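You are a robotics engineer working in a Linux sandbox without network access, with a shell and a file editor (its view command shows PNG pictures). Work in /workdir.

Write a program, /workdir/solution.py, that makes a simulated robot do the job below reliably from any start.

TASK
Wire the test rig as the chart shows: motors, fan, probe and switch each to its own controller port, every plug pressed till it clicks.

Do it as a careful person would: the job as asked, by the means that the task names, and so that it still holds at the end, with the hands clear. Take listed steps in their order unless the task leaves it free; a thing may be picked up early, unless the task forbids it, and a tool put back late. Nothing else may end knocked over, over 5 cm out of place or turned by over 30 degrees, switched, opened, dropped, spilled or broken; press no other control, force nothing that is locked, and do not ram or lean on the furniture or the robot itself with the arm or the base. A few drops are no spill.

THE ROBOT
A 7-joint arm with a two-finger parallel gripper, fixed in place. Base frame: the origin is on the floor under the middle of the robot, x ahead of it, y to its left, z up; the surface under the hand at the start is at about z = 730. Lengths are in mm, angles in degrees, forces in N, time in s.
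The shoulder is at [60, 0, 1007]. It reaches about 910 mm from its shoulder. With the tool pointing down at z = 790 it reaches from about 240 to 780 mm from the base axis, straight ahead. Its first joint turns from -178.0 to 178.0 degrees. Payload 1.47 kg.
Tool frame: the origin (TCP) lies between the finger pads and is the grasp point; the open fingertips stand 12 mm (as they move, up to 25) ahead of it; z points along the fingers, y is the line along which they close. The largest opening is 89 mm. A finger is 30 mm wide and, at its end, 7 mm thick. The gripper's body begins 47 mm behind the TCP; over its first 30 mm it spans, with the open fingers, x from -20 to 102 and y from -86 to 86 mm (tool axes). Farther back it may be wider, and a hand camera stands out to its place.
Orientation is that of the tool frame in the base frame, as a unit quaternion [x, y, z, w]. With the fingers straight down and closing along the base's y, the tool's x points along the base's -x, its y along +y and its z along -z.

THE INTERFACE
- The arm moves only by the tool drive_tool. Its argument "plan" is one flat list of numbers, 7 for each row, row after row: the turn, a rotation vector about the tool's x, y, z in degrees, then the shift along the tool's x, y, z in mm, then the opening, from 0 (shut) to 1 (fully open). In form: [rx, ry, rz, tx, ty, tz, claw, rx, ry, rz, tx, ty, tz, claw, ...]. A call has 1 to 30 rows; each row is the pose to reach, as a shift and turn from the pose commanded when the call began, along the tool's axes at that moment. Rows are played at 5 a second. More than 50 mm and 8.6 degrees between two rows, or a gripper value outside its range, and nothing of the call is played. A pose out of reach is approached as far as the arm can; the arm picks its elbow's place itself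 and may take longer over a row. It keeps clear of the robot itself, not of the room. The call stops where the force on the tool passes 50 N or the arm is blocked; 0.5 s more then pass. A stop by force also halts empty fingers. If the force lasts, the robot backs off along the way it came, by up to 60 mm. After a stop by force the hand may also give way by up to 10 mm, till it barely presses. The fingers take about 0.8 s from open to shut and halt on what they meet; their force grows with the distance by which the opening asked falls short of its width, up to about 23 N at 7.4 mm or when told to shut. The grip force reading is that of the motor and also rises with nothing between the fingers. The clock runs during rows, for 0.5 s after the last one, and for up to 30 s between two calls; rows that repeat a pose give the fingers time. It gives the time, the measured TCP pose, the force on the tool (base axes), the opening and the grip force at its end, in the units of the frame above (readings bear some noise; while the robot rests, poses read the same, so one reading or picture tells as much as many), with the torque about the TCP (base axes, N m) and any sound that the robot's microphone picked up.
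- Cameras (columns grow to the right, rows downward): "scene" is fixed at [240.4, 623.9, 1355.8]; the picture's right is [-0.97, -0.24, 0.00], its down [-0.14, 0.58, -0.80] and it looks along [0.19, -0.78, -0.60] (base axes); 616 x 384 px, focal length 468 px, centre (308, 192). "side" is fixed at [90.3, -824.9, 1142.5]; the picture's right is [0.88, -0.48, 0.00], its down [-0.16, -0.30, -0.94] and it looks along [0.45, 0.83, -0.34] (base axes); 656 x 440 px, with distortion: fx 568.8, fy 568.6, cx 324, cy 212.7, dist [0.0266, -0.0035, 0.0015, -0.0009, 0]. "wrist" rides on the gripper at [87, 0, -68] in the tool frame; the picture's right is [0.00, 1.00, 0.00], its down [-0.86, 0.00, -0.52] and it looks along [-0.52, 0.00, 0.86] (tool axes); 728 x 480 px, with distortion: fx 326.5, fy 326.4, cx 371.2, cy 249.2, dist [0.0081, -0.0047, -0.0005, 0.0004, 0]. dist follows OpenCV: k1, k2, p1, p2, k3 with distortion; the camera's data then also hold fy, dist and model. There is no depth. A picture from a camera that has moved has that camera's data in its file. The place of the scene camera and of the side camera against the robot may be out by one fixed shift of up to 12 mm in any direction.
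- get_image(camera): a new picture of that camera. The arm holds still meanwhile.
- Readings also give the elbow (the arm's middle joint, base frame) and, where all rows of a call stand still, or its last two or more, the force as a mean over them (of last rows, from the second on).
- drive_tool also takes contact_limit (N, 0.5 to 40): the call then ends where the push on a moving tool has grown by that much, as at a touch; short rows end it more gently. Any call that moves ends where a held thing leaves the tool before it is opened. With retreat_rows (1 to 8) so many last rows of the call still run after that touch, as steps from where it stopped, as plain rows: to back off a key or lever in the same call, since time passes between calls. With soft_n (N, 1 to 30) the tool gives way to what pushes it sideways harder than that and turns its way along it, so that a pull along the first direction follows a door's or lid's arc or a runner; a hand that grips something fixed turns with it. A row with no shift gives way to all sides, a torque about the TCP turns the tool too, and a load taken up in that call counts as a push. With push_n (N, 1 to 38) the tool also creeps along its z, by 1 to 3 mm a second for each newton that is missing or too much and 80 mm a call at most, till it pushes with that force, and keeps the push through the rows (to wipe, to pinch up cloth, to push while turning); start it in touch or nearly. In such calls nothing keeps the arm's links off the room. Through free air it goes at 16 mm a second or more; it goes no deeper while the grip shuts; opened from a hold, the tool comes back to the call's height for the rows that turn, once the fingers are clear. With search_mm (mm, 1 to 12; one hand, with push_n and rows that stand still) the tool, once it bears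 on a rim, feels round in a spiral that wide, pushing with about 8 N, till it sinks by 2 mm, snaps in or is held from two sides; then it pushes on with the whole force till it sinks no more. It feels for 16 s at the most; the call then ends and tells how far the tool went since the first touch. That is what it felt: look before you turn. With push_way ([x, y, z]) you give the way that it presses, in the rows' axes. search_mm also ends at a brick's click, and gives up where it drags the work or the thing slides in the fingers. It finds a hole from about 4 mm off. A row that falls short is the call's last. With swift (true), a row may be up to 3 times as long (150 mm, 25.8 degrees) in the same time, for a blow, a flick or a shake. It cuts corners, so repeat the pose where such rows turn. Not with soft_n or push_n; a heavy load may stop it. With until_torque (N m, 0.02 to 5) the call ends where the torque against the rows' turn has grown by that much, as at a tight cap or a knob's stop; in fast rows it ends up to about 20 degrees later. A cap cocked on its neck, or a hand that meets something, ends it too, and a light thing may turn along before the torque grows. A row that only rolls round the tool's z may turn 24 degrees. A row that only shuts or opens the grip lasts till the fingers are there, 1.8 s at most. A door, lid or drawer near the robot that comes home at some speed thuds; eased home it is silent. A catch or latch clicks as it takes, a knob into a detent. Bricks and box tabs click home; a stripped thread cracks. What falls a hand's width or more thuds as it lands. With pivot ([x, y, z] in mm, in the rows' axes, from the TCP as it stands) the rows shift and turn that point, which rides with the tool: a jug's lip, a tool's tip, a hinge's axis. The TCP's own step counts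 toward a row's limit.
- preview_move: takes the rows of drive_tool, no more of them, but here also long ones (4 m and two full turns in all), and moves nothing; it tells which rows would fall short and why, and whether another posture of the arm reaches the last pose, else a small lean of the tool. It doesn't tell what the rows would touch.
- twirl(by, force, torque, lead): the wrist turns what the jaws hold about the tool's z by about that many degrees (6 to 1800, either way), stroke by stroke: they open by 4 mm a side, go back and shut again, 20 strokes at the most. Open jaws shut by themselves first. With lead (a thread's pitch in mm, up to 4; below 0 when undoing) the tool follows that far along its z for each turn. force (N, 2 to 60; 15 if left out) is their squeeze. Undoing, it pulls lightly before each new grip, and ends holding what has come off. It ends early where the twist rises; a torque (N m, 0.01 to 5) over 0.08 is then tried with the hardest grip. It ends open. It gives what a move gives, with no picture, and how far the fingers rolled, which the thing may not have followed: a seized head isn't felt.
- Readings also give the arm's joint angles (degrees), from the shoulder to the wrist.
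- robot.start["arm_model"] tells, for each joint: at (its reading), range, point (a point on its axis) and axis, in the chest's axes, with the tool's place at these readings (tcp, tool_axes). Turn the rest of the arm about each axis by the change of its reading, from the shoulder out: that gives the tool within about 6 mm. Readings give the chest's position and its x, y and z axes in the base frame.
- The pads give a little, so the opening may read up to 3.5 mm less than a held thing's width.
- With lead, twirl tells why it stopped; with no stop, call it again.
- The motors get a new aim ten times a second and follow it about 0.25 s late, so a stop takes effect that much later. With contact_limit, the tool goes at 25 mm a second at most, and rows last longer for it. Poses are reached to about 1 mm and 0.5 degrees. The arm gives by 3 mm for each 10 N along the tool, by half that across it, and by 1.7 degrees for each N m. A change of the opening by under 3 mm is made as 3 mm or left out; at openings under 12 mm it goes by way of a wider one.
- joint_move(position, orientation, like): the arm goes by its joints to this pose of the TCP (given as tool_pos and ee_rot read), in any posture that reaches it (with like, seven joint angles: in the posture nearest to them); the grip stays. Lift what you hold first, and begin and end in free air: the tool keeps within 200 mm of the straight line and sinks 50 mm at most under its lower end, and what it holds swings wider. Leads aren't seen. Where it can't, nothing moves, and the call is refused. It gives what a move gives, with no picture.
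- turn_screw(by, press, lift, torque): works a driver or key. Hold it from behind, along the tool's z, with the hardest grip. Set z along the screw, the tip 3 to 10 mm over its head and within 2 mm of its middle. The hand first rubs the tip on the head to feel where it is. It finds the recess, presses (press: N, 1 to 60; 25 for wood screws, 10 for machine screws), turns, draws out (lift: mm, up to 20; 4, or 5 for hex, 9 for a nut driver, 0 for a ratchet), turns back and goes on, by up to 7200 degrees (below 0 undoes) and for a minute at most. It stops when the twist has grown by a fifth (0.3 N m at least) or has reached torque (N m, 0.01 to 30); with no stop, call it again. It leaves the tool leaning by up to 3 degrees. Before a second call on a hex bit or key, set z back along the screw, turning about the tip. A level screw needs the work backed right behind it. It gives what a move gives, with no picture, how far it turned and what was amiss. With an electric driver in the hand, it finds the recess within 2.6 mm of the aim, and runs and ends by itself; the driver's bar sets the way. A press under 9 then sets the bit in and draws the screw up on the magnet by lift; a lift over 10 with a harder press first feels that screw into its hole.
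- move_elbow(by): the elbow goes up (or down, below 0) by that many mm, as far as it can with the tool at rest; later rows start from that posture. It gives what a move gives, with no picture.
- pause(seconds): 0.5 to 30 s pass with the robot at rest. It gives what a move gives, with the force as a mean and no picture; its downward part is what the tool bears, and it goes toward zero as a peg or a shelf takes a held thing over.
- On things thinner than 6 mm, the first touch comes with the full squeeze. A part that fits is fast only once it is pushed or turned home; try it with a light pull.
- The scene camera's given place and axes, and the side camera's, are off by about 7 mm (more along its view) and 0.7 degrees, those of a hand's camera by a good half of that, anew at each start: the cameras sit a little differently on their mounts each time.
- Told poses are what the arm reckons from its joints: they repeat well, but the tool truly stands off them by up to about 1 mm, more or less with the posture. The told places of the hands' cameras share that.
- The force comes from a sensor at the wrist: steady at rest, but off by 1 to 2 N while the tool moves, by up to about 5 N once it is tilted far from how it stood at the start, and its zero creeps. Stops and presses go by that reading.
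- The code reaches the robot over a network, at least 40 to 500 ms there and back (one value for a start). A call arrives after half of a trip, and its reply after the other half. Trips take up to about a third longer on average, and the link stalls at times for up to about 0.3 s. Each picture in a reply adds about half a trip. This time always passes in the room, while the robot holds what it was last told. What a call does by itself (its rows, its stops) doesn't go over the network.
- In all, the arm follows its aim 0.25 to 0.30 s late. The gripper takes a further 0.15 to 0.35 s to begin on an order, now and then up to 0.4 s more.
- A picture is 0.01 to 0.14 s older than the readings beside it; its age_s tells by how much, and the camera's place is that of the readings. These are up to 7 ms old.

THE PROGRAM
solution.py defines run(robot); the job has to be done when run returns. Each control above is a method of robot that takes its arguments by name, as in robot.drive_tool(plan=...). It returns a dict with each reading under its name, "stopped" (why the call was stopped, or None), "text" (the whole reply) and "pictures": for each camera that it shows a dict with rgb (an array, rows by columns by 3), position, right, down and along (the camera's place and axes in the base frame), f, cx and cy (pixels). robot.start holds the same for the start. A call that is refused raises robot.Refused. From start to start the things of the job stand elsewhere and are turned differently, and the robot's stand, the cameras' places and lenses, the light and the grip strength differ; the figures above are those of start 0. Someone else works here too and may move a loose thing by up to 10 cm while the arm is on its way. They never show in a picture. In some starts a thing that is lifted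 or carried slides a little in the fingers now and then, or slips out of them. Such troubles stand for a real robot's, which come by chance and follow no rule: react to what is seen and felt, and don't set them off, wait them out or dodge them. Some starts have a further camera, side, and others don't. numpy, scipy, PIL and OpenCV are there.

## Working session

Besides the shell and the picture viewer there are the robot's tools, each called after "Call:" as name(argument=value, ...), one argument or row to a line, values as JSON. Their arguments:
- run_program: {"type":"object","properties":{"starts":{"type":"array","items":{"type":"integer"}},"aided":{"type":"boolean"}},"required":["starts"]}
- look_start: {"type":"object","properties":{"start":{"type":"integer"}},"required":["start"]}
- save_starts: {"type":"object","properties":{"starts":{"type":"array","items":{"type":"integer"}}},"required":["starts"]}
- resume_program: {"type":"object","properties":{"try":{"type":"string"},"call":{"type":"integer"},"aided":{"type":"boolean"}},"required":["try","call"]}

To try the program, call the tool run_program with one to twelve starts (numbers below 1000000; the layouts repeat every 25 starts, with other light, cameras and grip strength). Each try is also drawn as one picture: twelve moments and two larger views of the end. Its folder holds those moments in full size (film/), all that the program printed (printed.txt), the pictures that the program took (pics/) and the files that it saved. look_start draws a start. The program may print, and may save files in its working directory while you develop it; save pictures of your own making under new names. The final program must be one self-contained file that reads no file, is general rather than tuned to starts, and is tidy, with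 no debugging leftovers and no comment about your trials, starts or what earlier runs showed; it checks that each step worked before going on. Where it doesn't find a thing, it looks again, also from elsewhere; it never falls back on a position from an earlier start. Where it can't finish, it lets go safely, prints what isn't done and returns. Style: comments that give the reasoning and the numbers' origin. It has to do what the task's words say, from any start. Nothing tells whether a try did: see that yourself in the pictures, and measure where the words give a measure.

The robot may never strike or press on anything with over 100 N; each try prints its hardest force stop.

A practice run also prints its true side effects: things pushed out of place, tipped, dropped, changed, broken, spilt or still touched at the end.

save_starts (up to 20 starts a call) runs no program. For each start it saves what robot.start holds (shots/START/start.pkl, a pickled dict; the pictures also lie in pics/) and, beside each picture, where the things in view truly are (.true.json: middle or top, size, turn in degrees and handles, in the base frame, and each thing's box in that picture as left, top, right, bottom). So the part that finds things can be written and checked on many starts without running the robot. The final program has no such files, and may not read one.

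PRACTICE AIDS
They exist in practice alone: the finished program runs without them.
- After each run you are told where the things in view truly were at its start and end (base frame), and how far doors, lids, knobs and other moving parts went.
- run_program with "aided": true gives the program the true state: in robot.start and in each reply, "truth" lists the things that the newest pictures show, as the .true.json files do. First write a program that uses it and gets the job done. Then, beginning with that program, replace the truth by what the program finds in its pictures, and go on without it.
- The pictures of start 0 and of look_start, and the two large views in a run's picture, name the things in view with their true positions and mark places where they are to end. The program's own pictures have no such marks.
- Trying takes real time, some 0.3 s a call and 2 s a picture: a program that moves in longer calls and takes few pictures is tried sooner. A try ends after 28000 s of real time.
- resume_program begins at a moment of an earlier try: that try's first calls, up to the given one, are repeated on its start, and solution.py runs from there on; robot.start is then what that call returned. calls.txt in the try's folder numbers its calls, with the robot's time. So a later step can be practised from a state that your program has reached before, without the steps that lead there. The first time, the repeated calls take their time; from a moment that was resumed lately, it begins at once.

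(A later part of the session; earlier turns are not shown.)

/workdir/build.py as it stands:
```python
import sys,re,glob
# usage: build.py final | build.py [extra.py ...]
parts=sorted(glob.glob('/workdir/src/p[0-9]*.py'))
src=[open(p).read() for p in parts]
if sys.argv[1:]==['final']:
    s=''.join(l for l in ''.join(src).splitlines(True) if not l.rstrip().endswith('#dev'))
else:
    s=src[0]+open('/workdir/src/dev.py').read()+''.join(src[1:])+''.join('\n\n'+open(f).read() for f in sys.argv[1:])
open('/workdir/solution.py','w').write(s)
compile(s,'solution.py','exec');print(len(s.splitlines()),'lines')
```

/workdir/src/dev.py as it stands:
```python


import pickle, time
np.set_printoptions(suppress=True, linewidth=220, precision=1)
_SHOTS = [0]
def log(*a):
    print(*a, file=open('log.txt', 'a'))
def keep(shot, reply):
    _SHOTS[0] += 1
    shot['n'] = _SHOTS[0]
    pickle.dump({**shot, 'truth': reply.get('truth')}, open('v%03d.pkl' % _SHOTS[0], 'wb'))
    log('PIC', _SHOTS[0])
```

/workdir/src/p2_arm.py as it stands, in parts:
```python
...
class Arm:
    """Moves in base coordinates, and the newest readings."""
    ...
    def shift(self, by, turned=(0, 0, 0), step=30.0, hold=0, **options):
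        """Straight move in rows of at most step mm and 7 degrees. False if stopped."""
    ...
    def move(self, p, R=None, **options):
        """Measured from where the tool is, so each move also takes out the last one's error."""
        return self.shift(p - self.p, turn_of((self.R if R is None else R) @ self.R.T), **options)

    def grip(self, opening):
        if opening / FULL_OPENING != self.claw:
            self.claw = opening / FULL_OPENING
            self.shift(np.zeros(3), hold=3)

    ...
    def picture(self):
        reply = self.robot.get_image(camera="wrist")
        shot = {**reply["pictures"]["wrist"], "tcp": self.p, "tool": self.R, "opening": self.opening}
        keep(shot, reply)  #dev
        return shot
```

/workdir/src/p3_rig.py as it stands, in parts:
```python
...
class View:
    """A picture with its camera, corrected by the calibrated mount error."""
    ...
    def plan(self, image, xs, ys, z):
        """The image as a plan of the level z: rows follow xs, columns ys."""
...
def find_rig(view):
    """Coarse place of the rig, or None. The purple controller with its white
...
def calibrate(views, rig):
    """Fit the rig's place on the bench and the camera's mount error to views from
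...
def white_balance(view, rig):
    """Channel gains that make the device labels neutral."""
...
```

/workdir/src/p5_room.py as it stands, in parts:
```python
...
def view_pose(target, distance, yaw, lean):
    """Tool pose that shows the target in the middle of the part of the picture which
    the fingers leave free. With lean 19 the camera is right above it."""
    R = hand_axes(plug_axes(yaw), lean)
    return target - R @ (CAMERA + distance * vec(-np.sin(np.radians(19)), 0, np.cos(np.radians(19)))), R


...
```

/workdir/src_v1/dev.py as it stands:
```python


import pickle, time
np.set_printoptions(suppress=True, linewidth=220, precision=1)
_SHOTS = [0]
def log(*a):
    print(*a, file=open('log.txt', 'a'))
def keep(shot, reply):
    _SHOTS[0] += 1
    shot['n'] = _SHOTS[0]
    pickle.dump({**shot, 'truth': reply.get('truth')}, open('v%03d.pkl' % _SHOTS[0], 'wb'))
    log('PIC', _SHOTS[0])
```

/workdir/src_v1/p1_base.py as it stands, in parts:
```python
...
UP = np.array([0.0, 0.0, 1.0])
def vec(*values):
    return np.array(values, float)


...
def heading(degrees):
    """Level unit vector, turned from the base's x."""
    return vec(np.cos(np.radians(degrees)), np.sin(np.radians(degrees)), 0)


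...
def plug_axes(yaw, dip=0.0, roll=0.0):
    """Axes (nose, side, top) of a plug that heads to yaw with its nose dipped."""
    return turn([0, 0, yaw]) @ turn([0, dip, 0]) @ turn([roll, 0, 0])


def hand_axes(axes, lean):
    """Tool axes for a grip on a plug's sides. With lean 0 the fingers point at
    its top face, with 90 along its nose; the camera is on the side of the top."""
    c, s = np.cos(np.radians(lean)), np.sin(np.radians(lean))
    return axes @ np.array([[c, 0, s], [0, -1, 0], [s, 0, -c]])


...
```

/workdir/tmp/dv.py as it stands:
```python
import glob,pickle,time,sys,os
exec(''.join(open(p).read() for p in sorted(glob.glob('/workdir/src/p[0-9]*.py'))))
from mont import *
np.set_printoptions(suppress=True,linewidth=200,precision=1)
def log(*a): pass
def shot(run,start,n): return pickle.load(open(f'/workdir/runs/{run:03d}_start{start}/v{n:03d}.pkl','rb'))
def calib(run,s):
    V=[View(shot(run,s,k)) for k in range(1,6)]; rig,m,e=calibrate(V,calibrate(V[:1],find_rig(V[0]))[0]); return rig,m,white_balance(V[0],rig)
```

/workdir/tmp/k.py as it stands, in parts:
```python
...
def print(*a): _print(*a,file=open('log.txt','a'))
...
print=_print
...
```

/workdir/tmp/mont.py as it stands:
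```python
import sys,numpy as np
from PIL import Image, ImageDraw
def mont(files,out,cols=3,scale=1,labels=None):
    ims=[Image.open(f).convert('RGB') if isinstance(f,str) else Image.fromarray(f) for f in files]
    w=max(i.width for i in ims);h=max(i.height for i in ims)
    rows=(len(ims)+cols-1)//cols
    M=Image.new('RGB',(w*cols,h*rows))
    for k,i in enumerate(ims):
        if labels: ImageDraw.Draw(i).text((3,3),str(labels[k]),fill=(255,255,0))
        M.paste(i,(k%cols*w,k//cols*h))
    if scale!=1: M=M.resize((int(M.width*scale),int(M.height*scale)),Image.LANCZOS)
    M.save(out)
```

View /workdir/tmp/a.png

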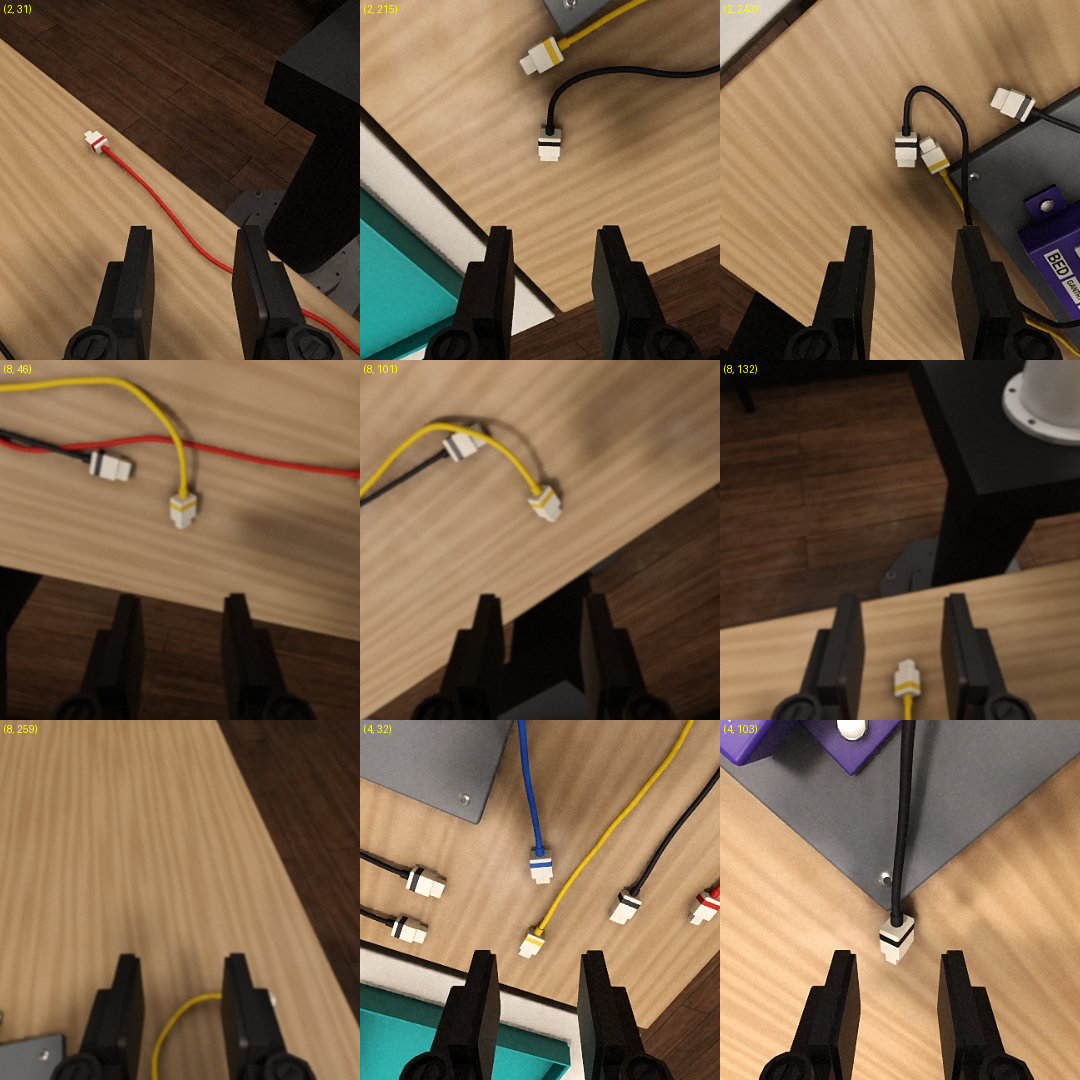

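```bash
cd /workdir && for s in 2 3; do grep -n -B3 -A1 -E "passe|force|blocked" runs/017_start$s/log.txt | grep -v "contact" | cut -c1-150 | head -14; done; awk '/F \[/{s=$0; gsub(/[\[\]]/," ",s); split(s,a," "); if (a[8]>29|| a[8]<-12 || a[6]>14||a[6]<-14||a[7]>14||a[7]<-14) print FILENAME, FNR, $0}' runs/017_start*/log.txt | cut -c10-160 | awk '{k=$1; if (k!=pk || $2-pl>40) print; pk=k; pl=$2}' | head -20; cat runs/017_start3/printed.txt | tail -5; grep -i -E "stop" runs/017_start3/calls.txt | head -5
```

```text
65-   t60 [403.9 335.1 789.8] F [0.  0.  0.5] op 14.1 q [ 34  18  11 126  -6  36 -63]  
66-   t62 [373.7 328.9 789.9] F [-0.2  0.1  0.5] op 14.1 q [ 33  15  13 132  -6  34 -70]  
67-   t63 [374.1 327.6 770.5] F [ 0.1 -0.1  0.3] op 14.1 q [ 33  18  13 132  -7  31 -70]  
68:   t65 [373.5 328.1 759.8] F [0.2 0.3 0.6] op 14.1 q [ 34  19  12 132  -8  30 -68]  stopped in row 5: the force on the tool changed by
69-   t67 [373.4 328.1 759.8] F [0.  0.5 0.3] op 30.0 q [ 34  19  12 132  -8  30 -68]  
--
81-PIC 16
82-  refind <blue [374.2 327.7 735.7] y126 d5 r3 s0.89> [-0.1  1.2  0.3]
83-   t79 [386.3 310.8 761.4] F [0.  0.2 0.3] op 30.0 q [ -29   52   50  122   27   48 -132]  
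84:   t81 [385.6 311.1 754.2] F [ 0.  -0.1  1.1] op 30.0 q [ -28   53   50  122   27   47 -132]  stopped in row 7: the force on the tool changed by
85-   t82 [385.6 311.1 754.2] F [0.1 0.  0.7] op 30.0 q [ -28   53   50  122   27   47 -132]  
--
167-   t159 [ 498.4 -193.4  790. ] F [ 0.1  0.3 -0.1] op 16.3 q [-56  21  32 126 -19  37 -85]  
168-   t160 [ 491.9 -256.9  790.5] F [-0.1  0.6  0.4] op 16.3 q [-59  24  29 120 -18  40 -86]  
58-PIC 13
59-  refind <blue [ 423.4 -265.9  733.9] y-92 d2 r-11 s0.89> [0.4 0.2 0. ]
60-   t53 [ 424.3 -245.1  761.4] F [ 0.3  0.  -0.1] op 30.0 q [-43  31  34 137 -96  76 160]  
61:   t55 [ 424.2 -245.5  754.9] F [-0.2  0.4  0.5] op 30.0 q [-42  33  33 136 -97  76 161]  stopped in row 7: the force on the tool changed by
62-   t56 [ 424.3 -245.5  755. ] F [0.2 0.2 0. ] op 30.0 q [-42  33  33 136 -97  76 161]  
--
106-   press [ 1.4 -0.2] depth 5.2 push 20.3 []
107-   t89 [480.5 -95.1 799.7] F [ 2.9  0.2 23.7] op 14.0 q [-110  -25  104  147  100   24   87]  
108-   press [ 1.3 -0.3] depth 6.1 push 23.8 []
109:   t90 [478.8 -94.8 797.4] F [1.3 0.4 1.1] op 14.0 q [-111  -25  104  147   99   24   88] snap stopped in row 2: the force on the tool passed its
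110-   press [-0.4 -0. ] depth 8.4 push 1.2 ['snap']
--
157-   t141 [ 339.3 -146.3  790.2] F [ 0.3  0.3 -0.1] op 14.0 q [ 49 -47 -84 155 -64  54   6]  
158-   t143 [ 313.2 -309.5  790.2] F [0.1 0.  0.5] op 14.0 q [ 45 -56 -94 138 -68  63 -53]  
start2/log.txt 1399    t1539 [576.8 163.5 798.1] F [-14.9   1.9  19.2] op 14.1 q [ 94  62 -74 126  93  37 144]  
start2/log.txt 1735    t1795 [580.6 163.6 798.5] F [-3.4 -3.4 29.7] op 14.1 q [  36   22  -22  132  -36    0 -126]  
start2/log.txt 1896    t1897 [580.2 166.1 798. ] F [-9.9 -5.5 30.4] op 14.1 q [  35   22  -20  131  -39    1 -124]  
start2/log.txt 1991    t1957 [574.9 163.9 798. ] F [ 0.2 -9.7 29.5] op 14.1 q [  36   22  -22  132  -41    1 -121]  
start2/log.txt 2335    t2306 [700.2 112.2 821. ] F [-14.4  -2.4  28.5] op 14.1 q [ -32   45   48  104  -74   32 -120]  
start2/log.txt 2387    t2340 [697.8 112.9 820.1] F [-14.1  -0.6  15.3] op 14.1 q [ -32   44   48  105  -74   32 -119]  
start2/log.txt 2538    t2435 [696.6 111.8 818.8] F [15.6  7.7  2.2] op 14.1 q [ -32   44   48  105  -73   31 -120]  
start2/log.txt 2630    t2493 [701.4 113.4 818.1] F [-16.1  -2.7  23. ] op 14.1 q [ -31   45   47  104  -75   32 -118]  
start3/log.txt 499    t390 [475.7 -63.7 797.2] F [-14.6  -1.5  29.4] op 14.0 q [  77  -44 -101  149 -103   27 -120]  
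start3/log.txt 554    t424 [473.6 -63.  797.1] F [-4.9 -2.8 30.5] op 14.0 q [  76  -44 -100  149 -103   27 -119]  
start8/log.txt 344    t293 [ 481.7 -112.4  808.4] F [-15.2  -0.8  19.6] op 14.1 q [-73  11  65 151  57  -6 111]  
start8/log.txt 437    t385 [ 478.3 -112.3  802.2] F [-3.4  7.  33.4] op 14.4 q [-112   64   83  148 -102   43 -135]  
start8/log.txt 532    t442 [ 477.5 -110.1  800.6] F [ 2.4  6.9 29.7] op 14.4 q [-112   65   83  148 -103   43 -135]  
start8/log.txt 619    t494 [ 479.2 -114.3  800.2] F [-4.8 -6.7 29.8] op 14.1 q [-112   65   83  147 -102   43 -136]  
start8/log.txt 676    t528 [ 475.6 -112.4  798.9] F [-5.5 11.  29.2] op 14.1 q [-113   64   82  148 -104   42 -135]  
Not wired: extruder motor; a plug could not be brought home.
Not wired: gantry motor; a plug could not be brought home.
Not wired: bed motor; a plug could not be brought home.
9 sssssssss
```

```bash
cd /workdir/tmp && python -c "
from dv import *
import os
L=[];K=[]
for run,s in [(17,2),(17,3),(17,4),(17,6),(17,8),(17,11)]:
    V=[View(shot(run,s,k)) for k in range(1,7)]; rig,m,e=calibrate(V,calibrate(V[:1],find_rig(V[0]))[0]); g=white_balance(V[0],rig)
    xs=rig.origin[0]+np.arange(-270,-40,.6); ys=rig.origin[1]+np.arange(-380,340,.6)
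    acc=0;cnt=0
    for n in (10,11):
        v=View(shot(run,s,n),m,g); p,seen=v.plan(v.rgb,xs,ys,733); w=seen*( (ys[None]-rig.origin[1]>-20) if n==10 else (ys[None]-rig.origin[1]<=-20))+seen*1e-3
        acc=acc+p*w[...,None];cnt=cnt+w
    L.append(np.clip(acc/(cnt[...,None]+1e-9),0,255).astype(np.uint8)[::-1,::-1].copy());K.append(s)
mont(L,'a.png',cols=2,labels=K,scale=.8)
"
```

```text
(no output)
```

View /workdir/tmp/a.png

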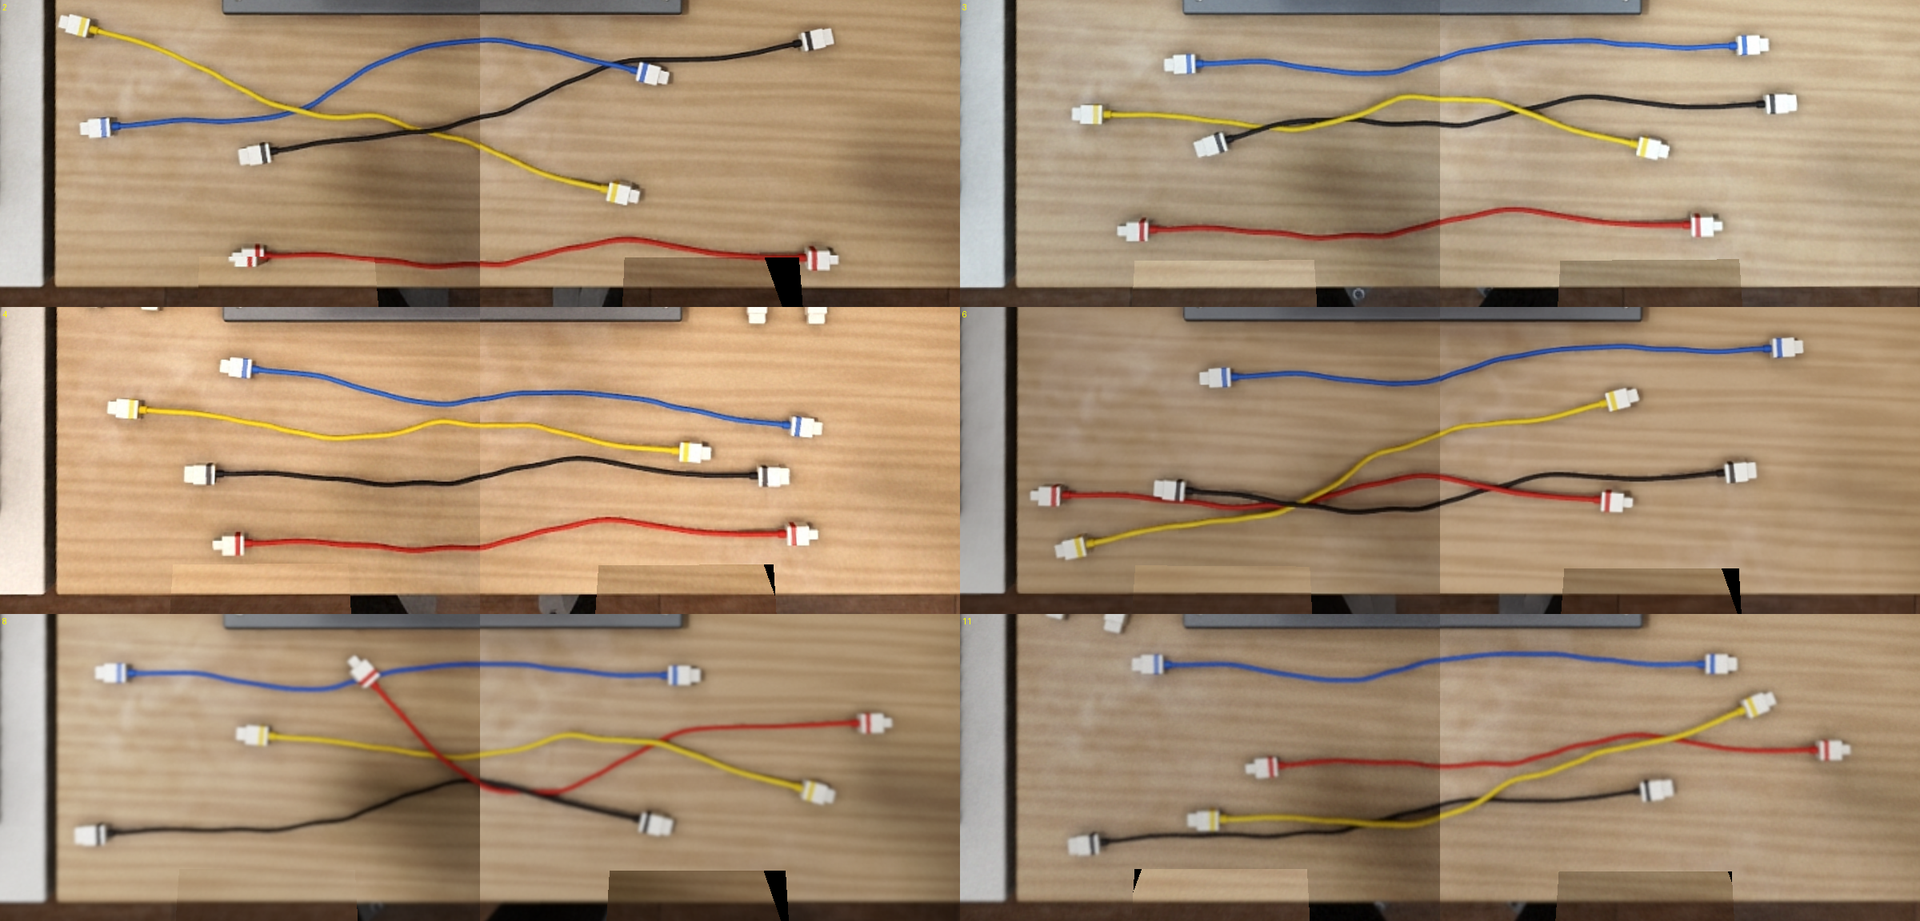

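```bash
cd /workdir && awk '$2>917 && $2<922' runs/017_start4/calls.txt; sed -n 148,160p runs/017_start11/log.txt | cut -c1-120; awk '$2>150 && $2<175' runs/017_start11/calls.txt
cat > e10.py <<'EOF'
def run(robot):
    arm = Arm(robot)
    arm.claw = 0
    port = vec(548, 83, 792)
    arm.move(vec(*arm.p[:2], 820), step=10)
    d = heading(-122)
    def at(r, z): return vec(*(port + r * d)[:2], z)
    R = hand_axes(plug_axes(-122 + 180), 0)
    arm.move(at(290, 810), R, step=10)
    for r in (330, 350, 365, 380, 390, 400):
        arm.move(at(r, 810), R, step=2, contact_limit=2, hold=2)
        print(r, arm.force, arm.stopped)
        if arm.stopped: break
    arm.picture()
    robot.pause(seconds=3)
    arm.move(at(310, 775), R, step=10)
    arm.move(at(310, 756), R, step=3, contact_limit=3)
    arm.grip(30)
    arm.shift(110 * UP, step=20)
    arm.picture()
    print(arm.p, at(310, 0))
    robot.pause(seconds=10)
    arm.move(*view_pose(vec(470, -80, 735), 380, 0, 19), step=20)
    arm.picture()
EOF
python build.py e10.py
```

```text
508 918.7 s drive_tool
509 921.1 s drive_tool
travel 1 -1
   t136 [ 323.3 -244.   865. ] F [-0.6  1.  -0.1] op 30.0 q [ 65  59 -80 138   1  58 108]  
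PIC 24
  refind <blue [ 310.3 -256.6  735.1] y-131 d1 r-2 s0.66> [-0.6 -1.5 -0. ]
   t138 [ 323.3 -243.3  815.9] F [-0.1  0.7  0.2] op 30.0 q [ 61  62 -72 138   5  52 111]  
   t140 [ 321.8 -242.7  773.8] F [-0.6  0.8  0.5] op 30.0 q [ 57  65 -65 136   7  49 114]  
PIC 25
  refind <blue [ 311.2 -257.4  735.1] y-127 d1 r17 s0.97> [-0.   1.3 -0. ]
   t142 [ 322.4 -243.   761.9] F [-1.1  0.8  0.4] op 30.0 q [ 58  66 -63 139   8  44 114]  
   t144 [ 322.5 -242.8  754.8] F [-0.1  0.6  0.7] op 30.0 q [ 57  66 -62 138   8  44 114]  stopped in row 7: the force o
   t144 [ 322.6 -242.7  754.9] F [-0.2  1.2  0.5] op 30.0 q [ 57  66 -62 138   8  44 114]  
   t146 [ 322.7 -242.7  755. ] F [-0.3  0.8  0.3] op 16.5 q [ 57  66 -62 138   8  44 114]  
TROUBLE the fingers did not shut on the blue plug's sides
93 152.2 s drive_tool
94 154.2 s drive_tool
95 156.1 s joint_move
96 158.2 s joint_move
97 160.0 s joint_move
98 161.7 s joint_move
99 161.7 s get_image
100 163.8 s joint_move
101 163.9 s get_image
102 167.1 s joint_move
103 167.2 s get_image
104 168.6 s joint_move
105 168.6 s get_image
106 170.6 s joint_move
107 170.7 s get_image
1372 lines
```

```bash
cd /workdir; ls; wc -l src/*.py; cat e10.py; cat src/p1_base.py src/p2_arm.py
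```

```text
build.py
ctx.sh
e1.py
e10.py
e2.py
e3.py
e4.py
e5.py
e6.py
e7.py
e8.py
e9.py
ed.py
kin.py
lg.sh
lib0.py
pics
runs
shots
solution.py
src
src_v1
start0
tmp
x.py
   12 src/dev.py
   82 src/p1_base.py
  159 src/p2_arm.py
  252 src/p3_rig.py
  294 src/p4_plug.py
  123 src/p5_room.py
  424 src/p6_job.py
 1346 total
def run(robot):
    arm = Arm(robot)
    arm.claw = 0
    port = vec(548, 83, 792)
    arm.move(vec(*arm.p[:2], 820), step=10)
    d = heading(-122)
    def at(r, z): return vec(*(port + r * d)[:2], z)
    R = hand_axes(plug_axes(-122 + 180), 0)
    arm.move(at(290, 810), R, step=10)
    for r in (330, 350, 365, 380, 390, 400):
        arm.move(at(r, 810), R, step=2, contact_limit=2, hold=2)
        print(r, arm.force, arm.stopped)
        if arm.stopped: break
    arm.picture()
    robot.pause(seconds=3)
    arm.move(at(310, 775), R, step=10)
    arm.move(at(310, 756), R, step=3, contact_limit=3)
    arm.grip(30)
    arm.shift(110 * UP, step=20)
    arm.picture()
    print(arm.p, at(310, 0))
    robot.pause(seconds=10)
    arm.move(*view_pose(vec(470, -80, 735), 380, 0, 19), step=20)
    arm.picture()
import re

import cv2
import numpy as np
from scipy.ndimage import gaussian_filter, map_coordinates
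from scipy.optimize import least_squares
from scipy.spatial.transform import Rotation

# ---------------------------------------------------------------- geometry

UP = np.array([0.0, 0.0, 1.0])


def vec(*values):
    return np.array(values, float)


def unit(v):
    return v / np.linalg.norm(v)


def heading(degrees):
    """Level unit vector, turned from the base's x."""
    return vec(np.cos(np.radians(degrees)), np.sin(np.radians(degrees)), 0)


def bearing(v):
    return np.degrees(np.arctan2(v[1], v[0]))


def wrap(degrees):
    return (degrees + 180) % 360 - 180


def turn(rotvec):
    """Rotation matrix of a rotation vector in degrees."""
    return cv2.Rodrigues(np.radians(np.array(rotvec, float)))[0]


def turn_of(R):
    return Rotation.from_matrix(R).as_rotvec(degrees=True)


def plug_axes(yaw, dip=0.0, roll=0.0):
    """Axes (nose, side, top) of a plug that heads to yaw with its nose dipped."""
    return turn([0, 0, yaw]) @ turn([0, dip, 0]) @ turn([roll, 0, 0])


def hand_axes(axes, lean):
    """Tool axes for a grip on a plug's sides. With lean 0 the fingers point at
    its top face, with 90 along its nose; the camera is on the side of the top."""
    c, s = np.cos(np.radians(lean)), np.sin(np.radians(lean))
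    return axes @ np.array([[c, 0, s], [0, -1, 0], [s, 0, -c]])


# ------------------------------------------------- the things (measured, mm)

# Rig frame: origin on the bench under the middle of the controller's row of
# ports, x toward the devices, y along the row. Sizes were triangulated from
# hand-camera pictures.
BENCH_Z = 730.0
PLATE_TOP, CONTROLLER_TOP = 12.0, 38.0
NOSE_WIDTH = {"black": 12.0, "red": 7.0, "blue": 9.5, "yellow": 9.5}

# The chart: device -> lead colour, controller port, device socket (mouths).
WIRING = {
    "extruder motor": ("black", (0, 16, 40), (122, 140, 62)),    # port EXTR
    "cooling fan": ("red", (0, -16, 40), (122, 84, 34)),         # port FAN
    "bed motor": ("black", (0, 80, 40), (122, 28, 62)),          # port BED
    "height probe": ("blue", (0, -80, 40), (122, -28, 34)),      # port PROBE
    "gantry motor": ("black", (0, 48, 40), (122, -84, 62)),      # port GANTRY
    "end switch": ("yellow", (0, -48, 40), (122, -140, 34)),     # port STOP
}

# Plug frame: origin in the middle of the shoulder, x along the nose.
BODY_LENGTH, BODY_WIDTH, BODY_HEIGHT, NOSE_LENGTH = 16.0, 14.0, 10.0, 7.0
LEAD_LENGTH = 400.0


# The hand: tool frame.
FULL_OPENING = 89.0
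CAMERA = vec(87, 0, -68)


# ---------------------------------------------------------------- the arm

class Trouble(Exception):
    """A step did not work; the job tries again from a fresh look."""


class Awkward(Trouble):
    """A plug cannot be gripped as it lies."""


class Kinematics:
    """The arm's joints. Postures are chosen here, because a chain of straight
    moves would wind the wrist up against its limits."""

    def __init__(self, start):
        model = start["arm_model"]
        chest, axes = vec(*start["chest position"]), np.array(start["chest axes"], float)
        self.zero = np.array(model["at"], float)
        self.points = model["point"] @ axes + chest
        self.axes = np.array([unit(a) for a in model["axis"] @ axes])
        self.tcp = model["tcp"] @ axes + chest
        self.R = Rotation.from_matrix((model["tool_axes"] @ axes).T).as_matrix()
        self.low, self.high = np.array(model["range"], float).T + [[4], [-4]]
        # Elbow and wrist stay bent one way and short of folding onto themselves.
        self.low[[3, 5]], self.high[[3, 5]] = (8, 10), (163, 140)

    def forward(self, q):
        """TCP, tool axes, and a point and the direction of each joint's axis."""
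        R, shift = np.eye(3), np.zeros(3)
        points, axes = np.zeros((7, 3)), np.zeros((7, 3))
        for i, angle in enumerate(q - self.zero):
            points[i], axes[i] = R @ self.points[i] + shift, R @ self.axes[i]
            R = R @ turn(angle * self.axes[i])
            shift = points[i] - R @ self.points[i]
        return R @ self.tcp + shift, R @ self.R, points, axes

    def off_centre(self, q):
        return (2 * q - self.low - self.high) / (self.high - self.low)

    def inverse(self, p, R, q, rounds=30):
        """Posture near q for a pose, or None. Spare freedom shuns the limits."""
        for k in range(rounds):
            tcp, now, points, axes = self.forward(q)
            error = np.r_[(p - tcp) / 300, cv2.Rodrigues(R @ now.T)[0].ravel()]
            J = np.r_[np.cross(axes, tcp - points).T / 300, axes.T]
            pull = -0.3 * self.off_centre(q) ** 5 * (k < rounds - 6)
            free = np.ones(7)
            for _ in range(2):
                Jf = J * free
                inverse = Jf.T @ np.linalg.inv(Jf @ Jf.T + 1e-4 * np.eye(6))
                step = inverse @ error + pull * free - inverse @ (Jf @ pull)
                free = free * ~(((q <= self.low) & (step < 0)) | ((q >= self.high) & (step > 0)))
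            q = np.clip(q + np.degrees(step * min(1, 0.4 / (abs(step).max() + 1e-9))), self.low, self.high)
        return q if np.linalg.norm(error) < 0.003 else None

    def strain(self, q):
        """Small for a posture with room in every joint and the elbow high and in line."""
        elbow = self.forward(q)[2][3]
        # The robot refuses joint moves that end with the elbow far back on the left.
        back = max(0, -25 - q[1]) / 15 * (q[2] > 10)
        return (self.off_centre(q) ** 6).sum() + (q[2] / 150) ** 2 + max(0, BENCH_Z + 300 - elbow[2]) / 50 + back

    def follow(self, poses, q):
        """The unbroken chain of postures that leads on from q through the poses, or None."""
        chain = [q]
        for pose in poses:
            q = self.inverse(*pose, chain[-1], 20)
            if q is None or abs(q - chain[-1]).max() > 75:
                return None
            chain.append(q)
        return chain[1:]

    def postures(self, poses, now, key=0):
        """The least strained chain of postures through the poses, solved outward
        from the one numbered key, and its cost; None and infinity if there is none."""
        az = bearing(poses[key][0])
        seeds = [now, vec(az, 0, 0, 120, 0, 60, 0)]
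        for s in (1, -1):
            seeds += [vec(az, 20, 0, 120, -s * 90, 70, s * 150),
                      vec(az + s * 50, 50, -s * 50, 120, -s * 30, 60, s * 140),
                      vec(az - s * 40, 50, s * 50, 100, -s * 50, 120, s * 160)]
        best, tried = (None, np.inf), []
        for seed in seeds:
            q = self.inverse(*poses[key], seed, 36)
            if q is None or any(abs(q - other).max() < 12 for other in tried):
                continue
            tried.append(q)
            after = self.follow(poses[key + 1:], q)
            before = None if after is None else self.follow(poses[:key][::-1], q)
            if before is not None:
                chain = before[::-1] + [q] + after
                cost = max(map(self.strain, chain)) + abs(chain[0] - now).max() / 600
                if cost < min(best[1], 4.5):
                    best = (chain, cost)
        return best


class Arm:
    """Moves in base coordinates, and the newest readings."""

    def __init__(self, robot):
        self.robot = robot
        self.kinematics = Kinematics(robot.start)
        self.sounds = []
        self.note(robot.start)
        self.claw = min(1.0, self.opening / FULL_OPENING)

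    def note(self, reply):
        self.p = vec(*reply["tool_pos"])
        self.R = Rotation.from_quat(reply["ee_rot"]).as_matrix()
        self.q = vec(*reply["joint angles"])
        self.force = vec(*reply["contact_force"])
        self.opening = reply["opening"]
        self.stopped = reply.get("stopped")
        self.sounds += re.findall(r"snap|pop", str(reply.get("heard")))
        log("   t%.0f" % reply["time"], self.p, "F", self.force, "op", self.opening, "q", self.q.round().astype(int), reply.get("heard") or "", (self.stopped or "")[:50])  #dev

    def shift(self, by, turned=(0, 0, 0), step=30.0, hold=0, **options):
        """Straight move in rows of at most step mm and 7 degrees. False if stopped."""
        whole = np.r_[self.R.T @ turned, self.R.T @ by]
        rows = max(1, int(np.ceil(max(np.linalg.norm(by) / step, np.linalg.norm(turned) / 7))))
        rows = min(rows, 30 - hold)
        plan = [[*(whole * min(k + 1, rows) / rows), self.claw] for k in range(rows + hold)]
        self.note(self.robot.drive_tool(plan=np.ravel(plan).tolist(), **options))
        return not self.stopped

    def move(self, p, R=None, **options):
        """Measured from where the tool is, so each move also takes out the last one's error."""
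        return self.shift(p - self.p, turn_of((self.R if R is None else R) @ self.R.T), **options)

    def grip(self, opening):
        if opening / FULL_OPENING != self.claw:
            self.claw = opening / FULL_OPENING
            self.shift(np.zeros(3), hold=3)

    def swing(self, q):
        """By the joints to the posture q. If that is refused, the tool follows
        the same way in straight pieces, which ends near that posture too."""
        p, R = self.kinematics.forward(q)[:2]
        try:
            self.note(self.robot.joint_move(position=p.tolist(), like=q.tolist(),
                                            orientation=Rotation.from_matrix(R).as_quat().tolist()))
        except self.robot.Refused:
            log("refused", q)  #dev
            start, pieces = self.q, int(abs(q - self.q).max() / 35) + 1
            for k in range(1, pieces + 1):
                self.move(*self.kinematics.forward(start + (q - start) * k / pieces)[:2], step=20)
                if self.stopped:
                    break
        if self.stopped:
            raise Trouble("the arm met something on its way")

    def picture(self):
        reply = self.robot.get_image(camera="wrist")
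        shot = {**reply["pictures"]["wrist"], "tcp": self.p, "tool": self.R, "opening": self.opening}
        keep(shot, reply)  #dev
        return shot
```

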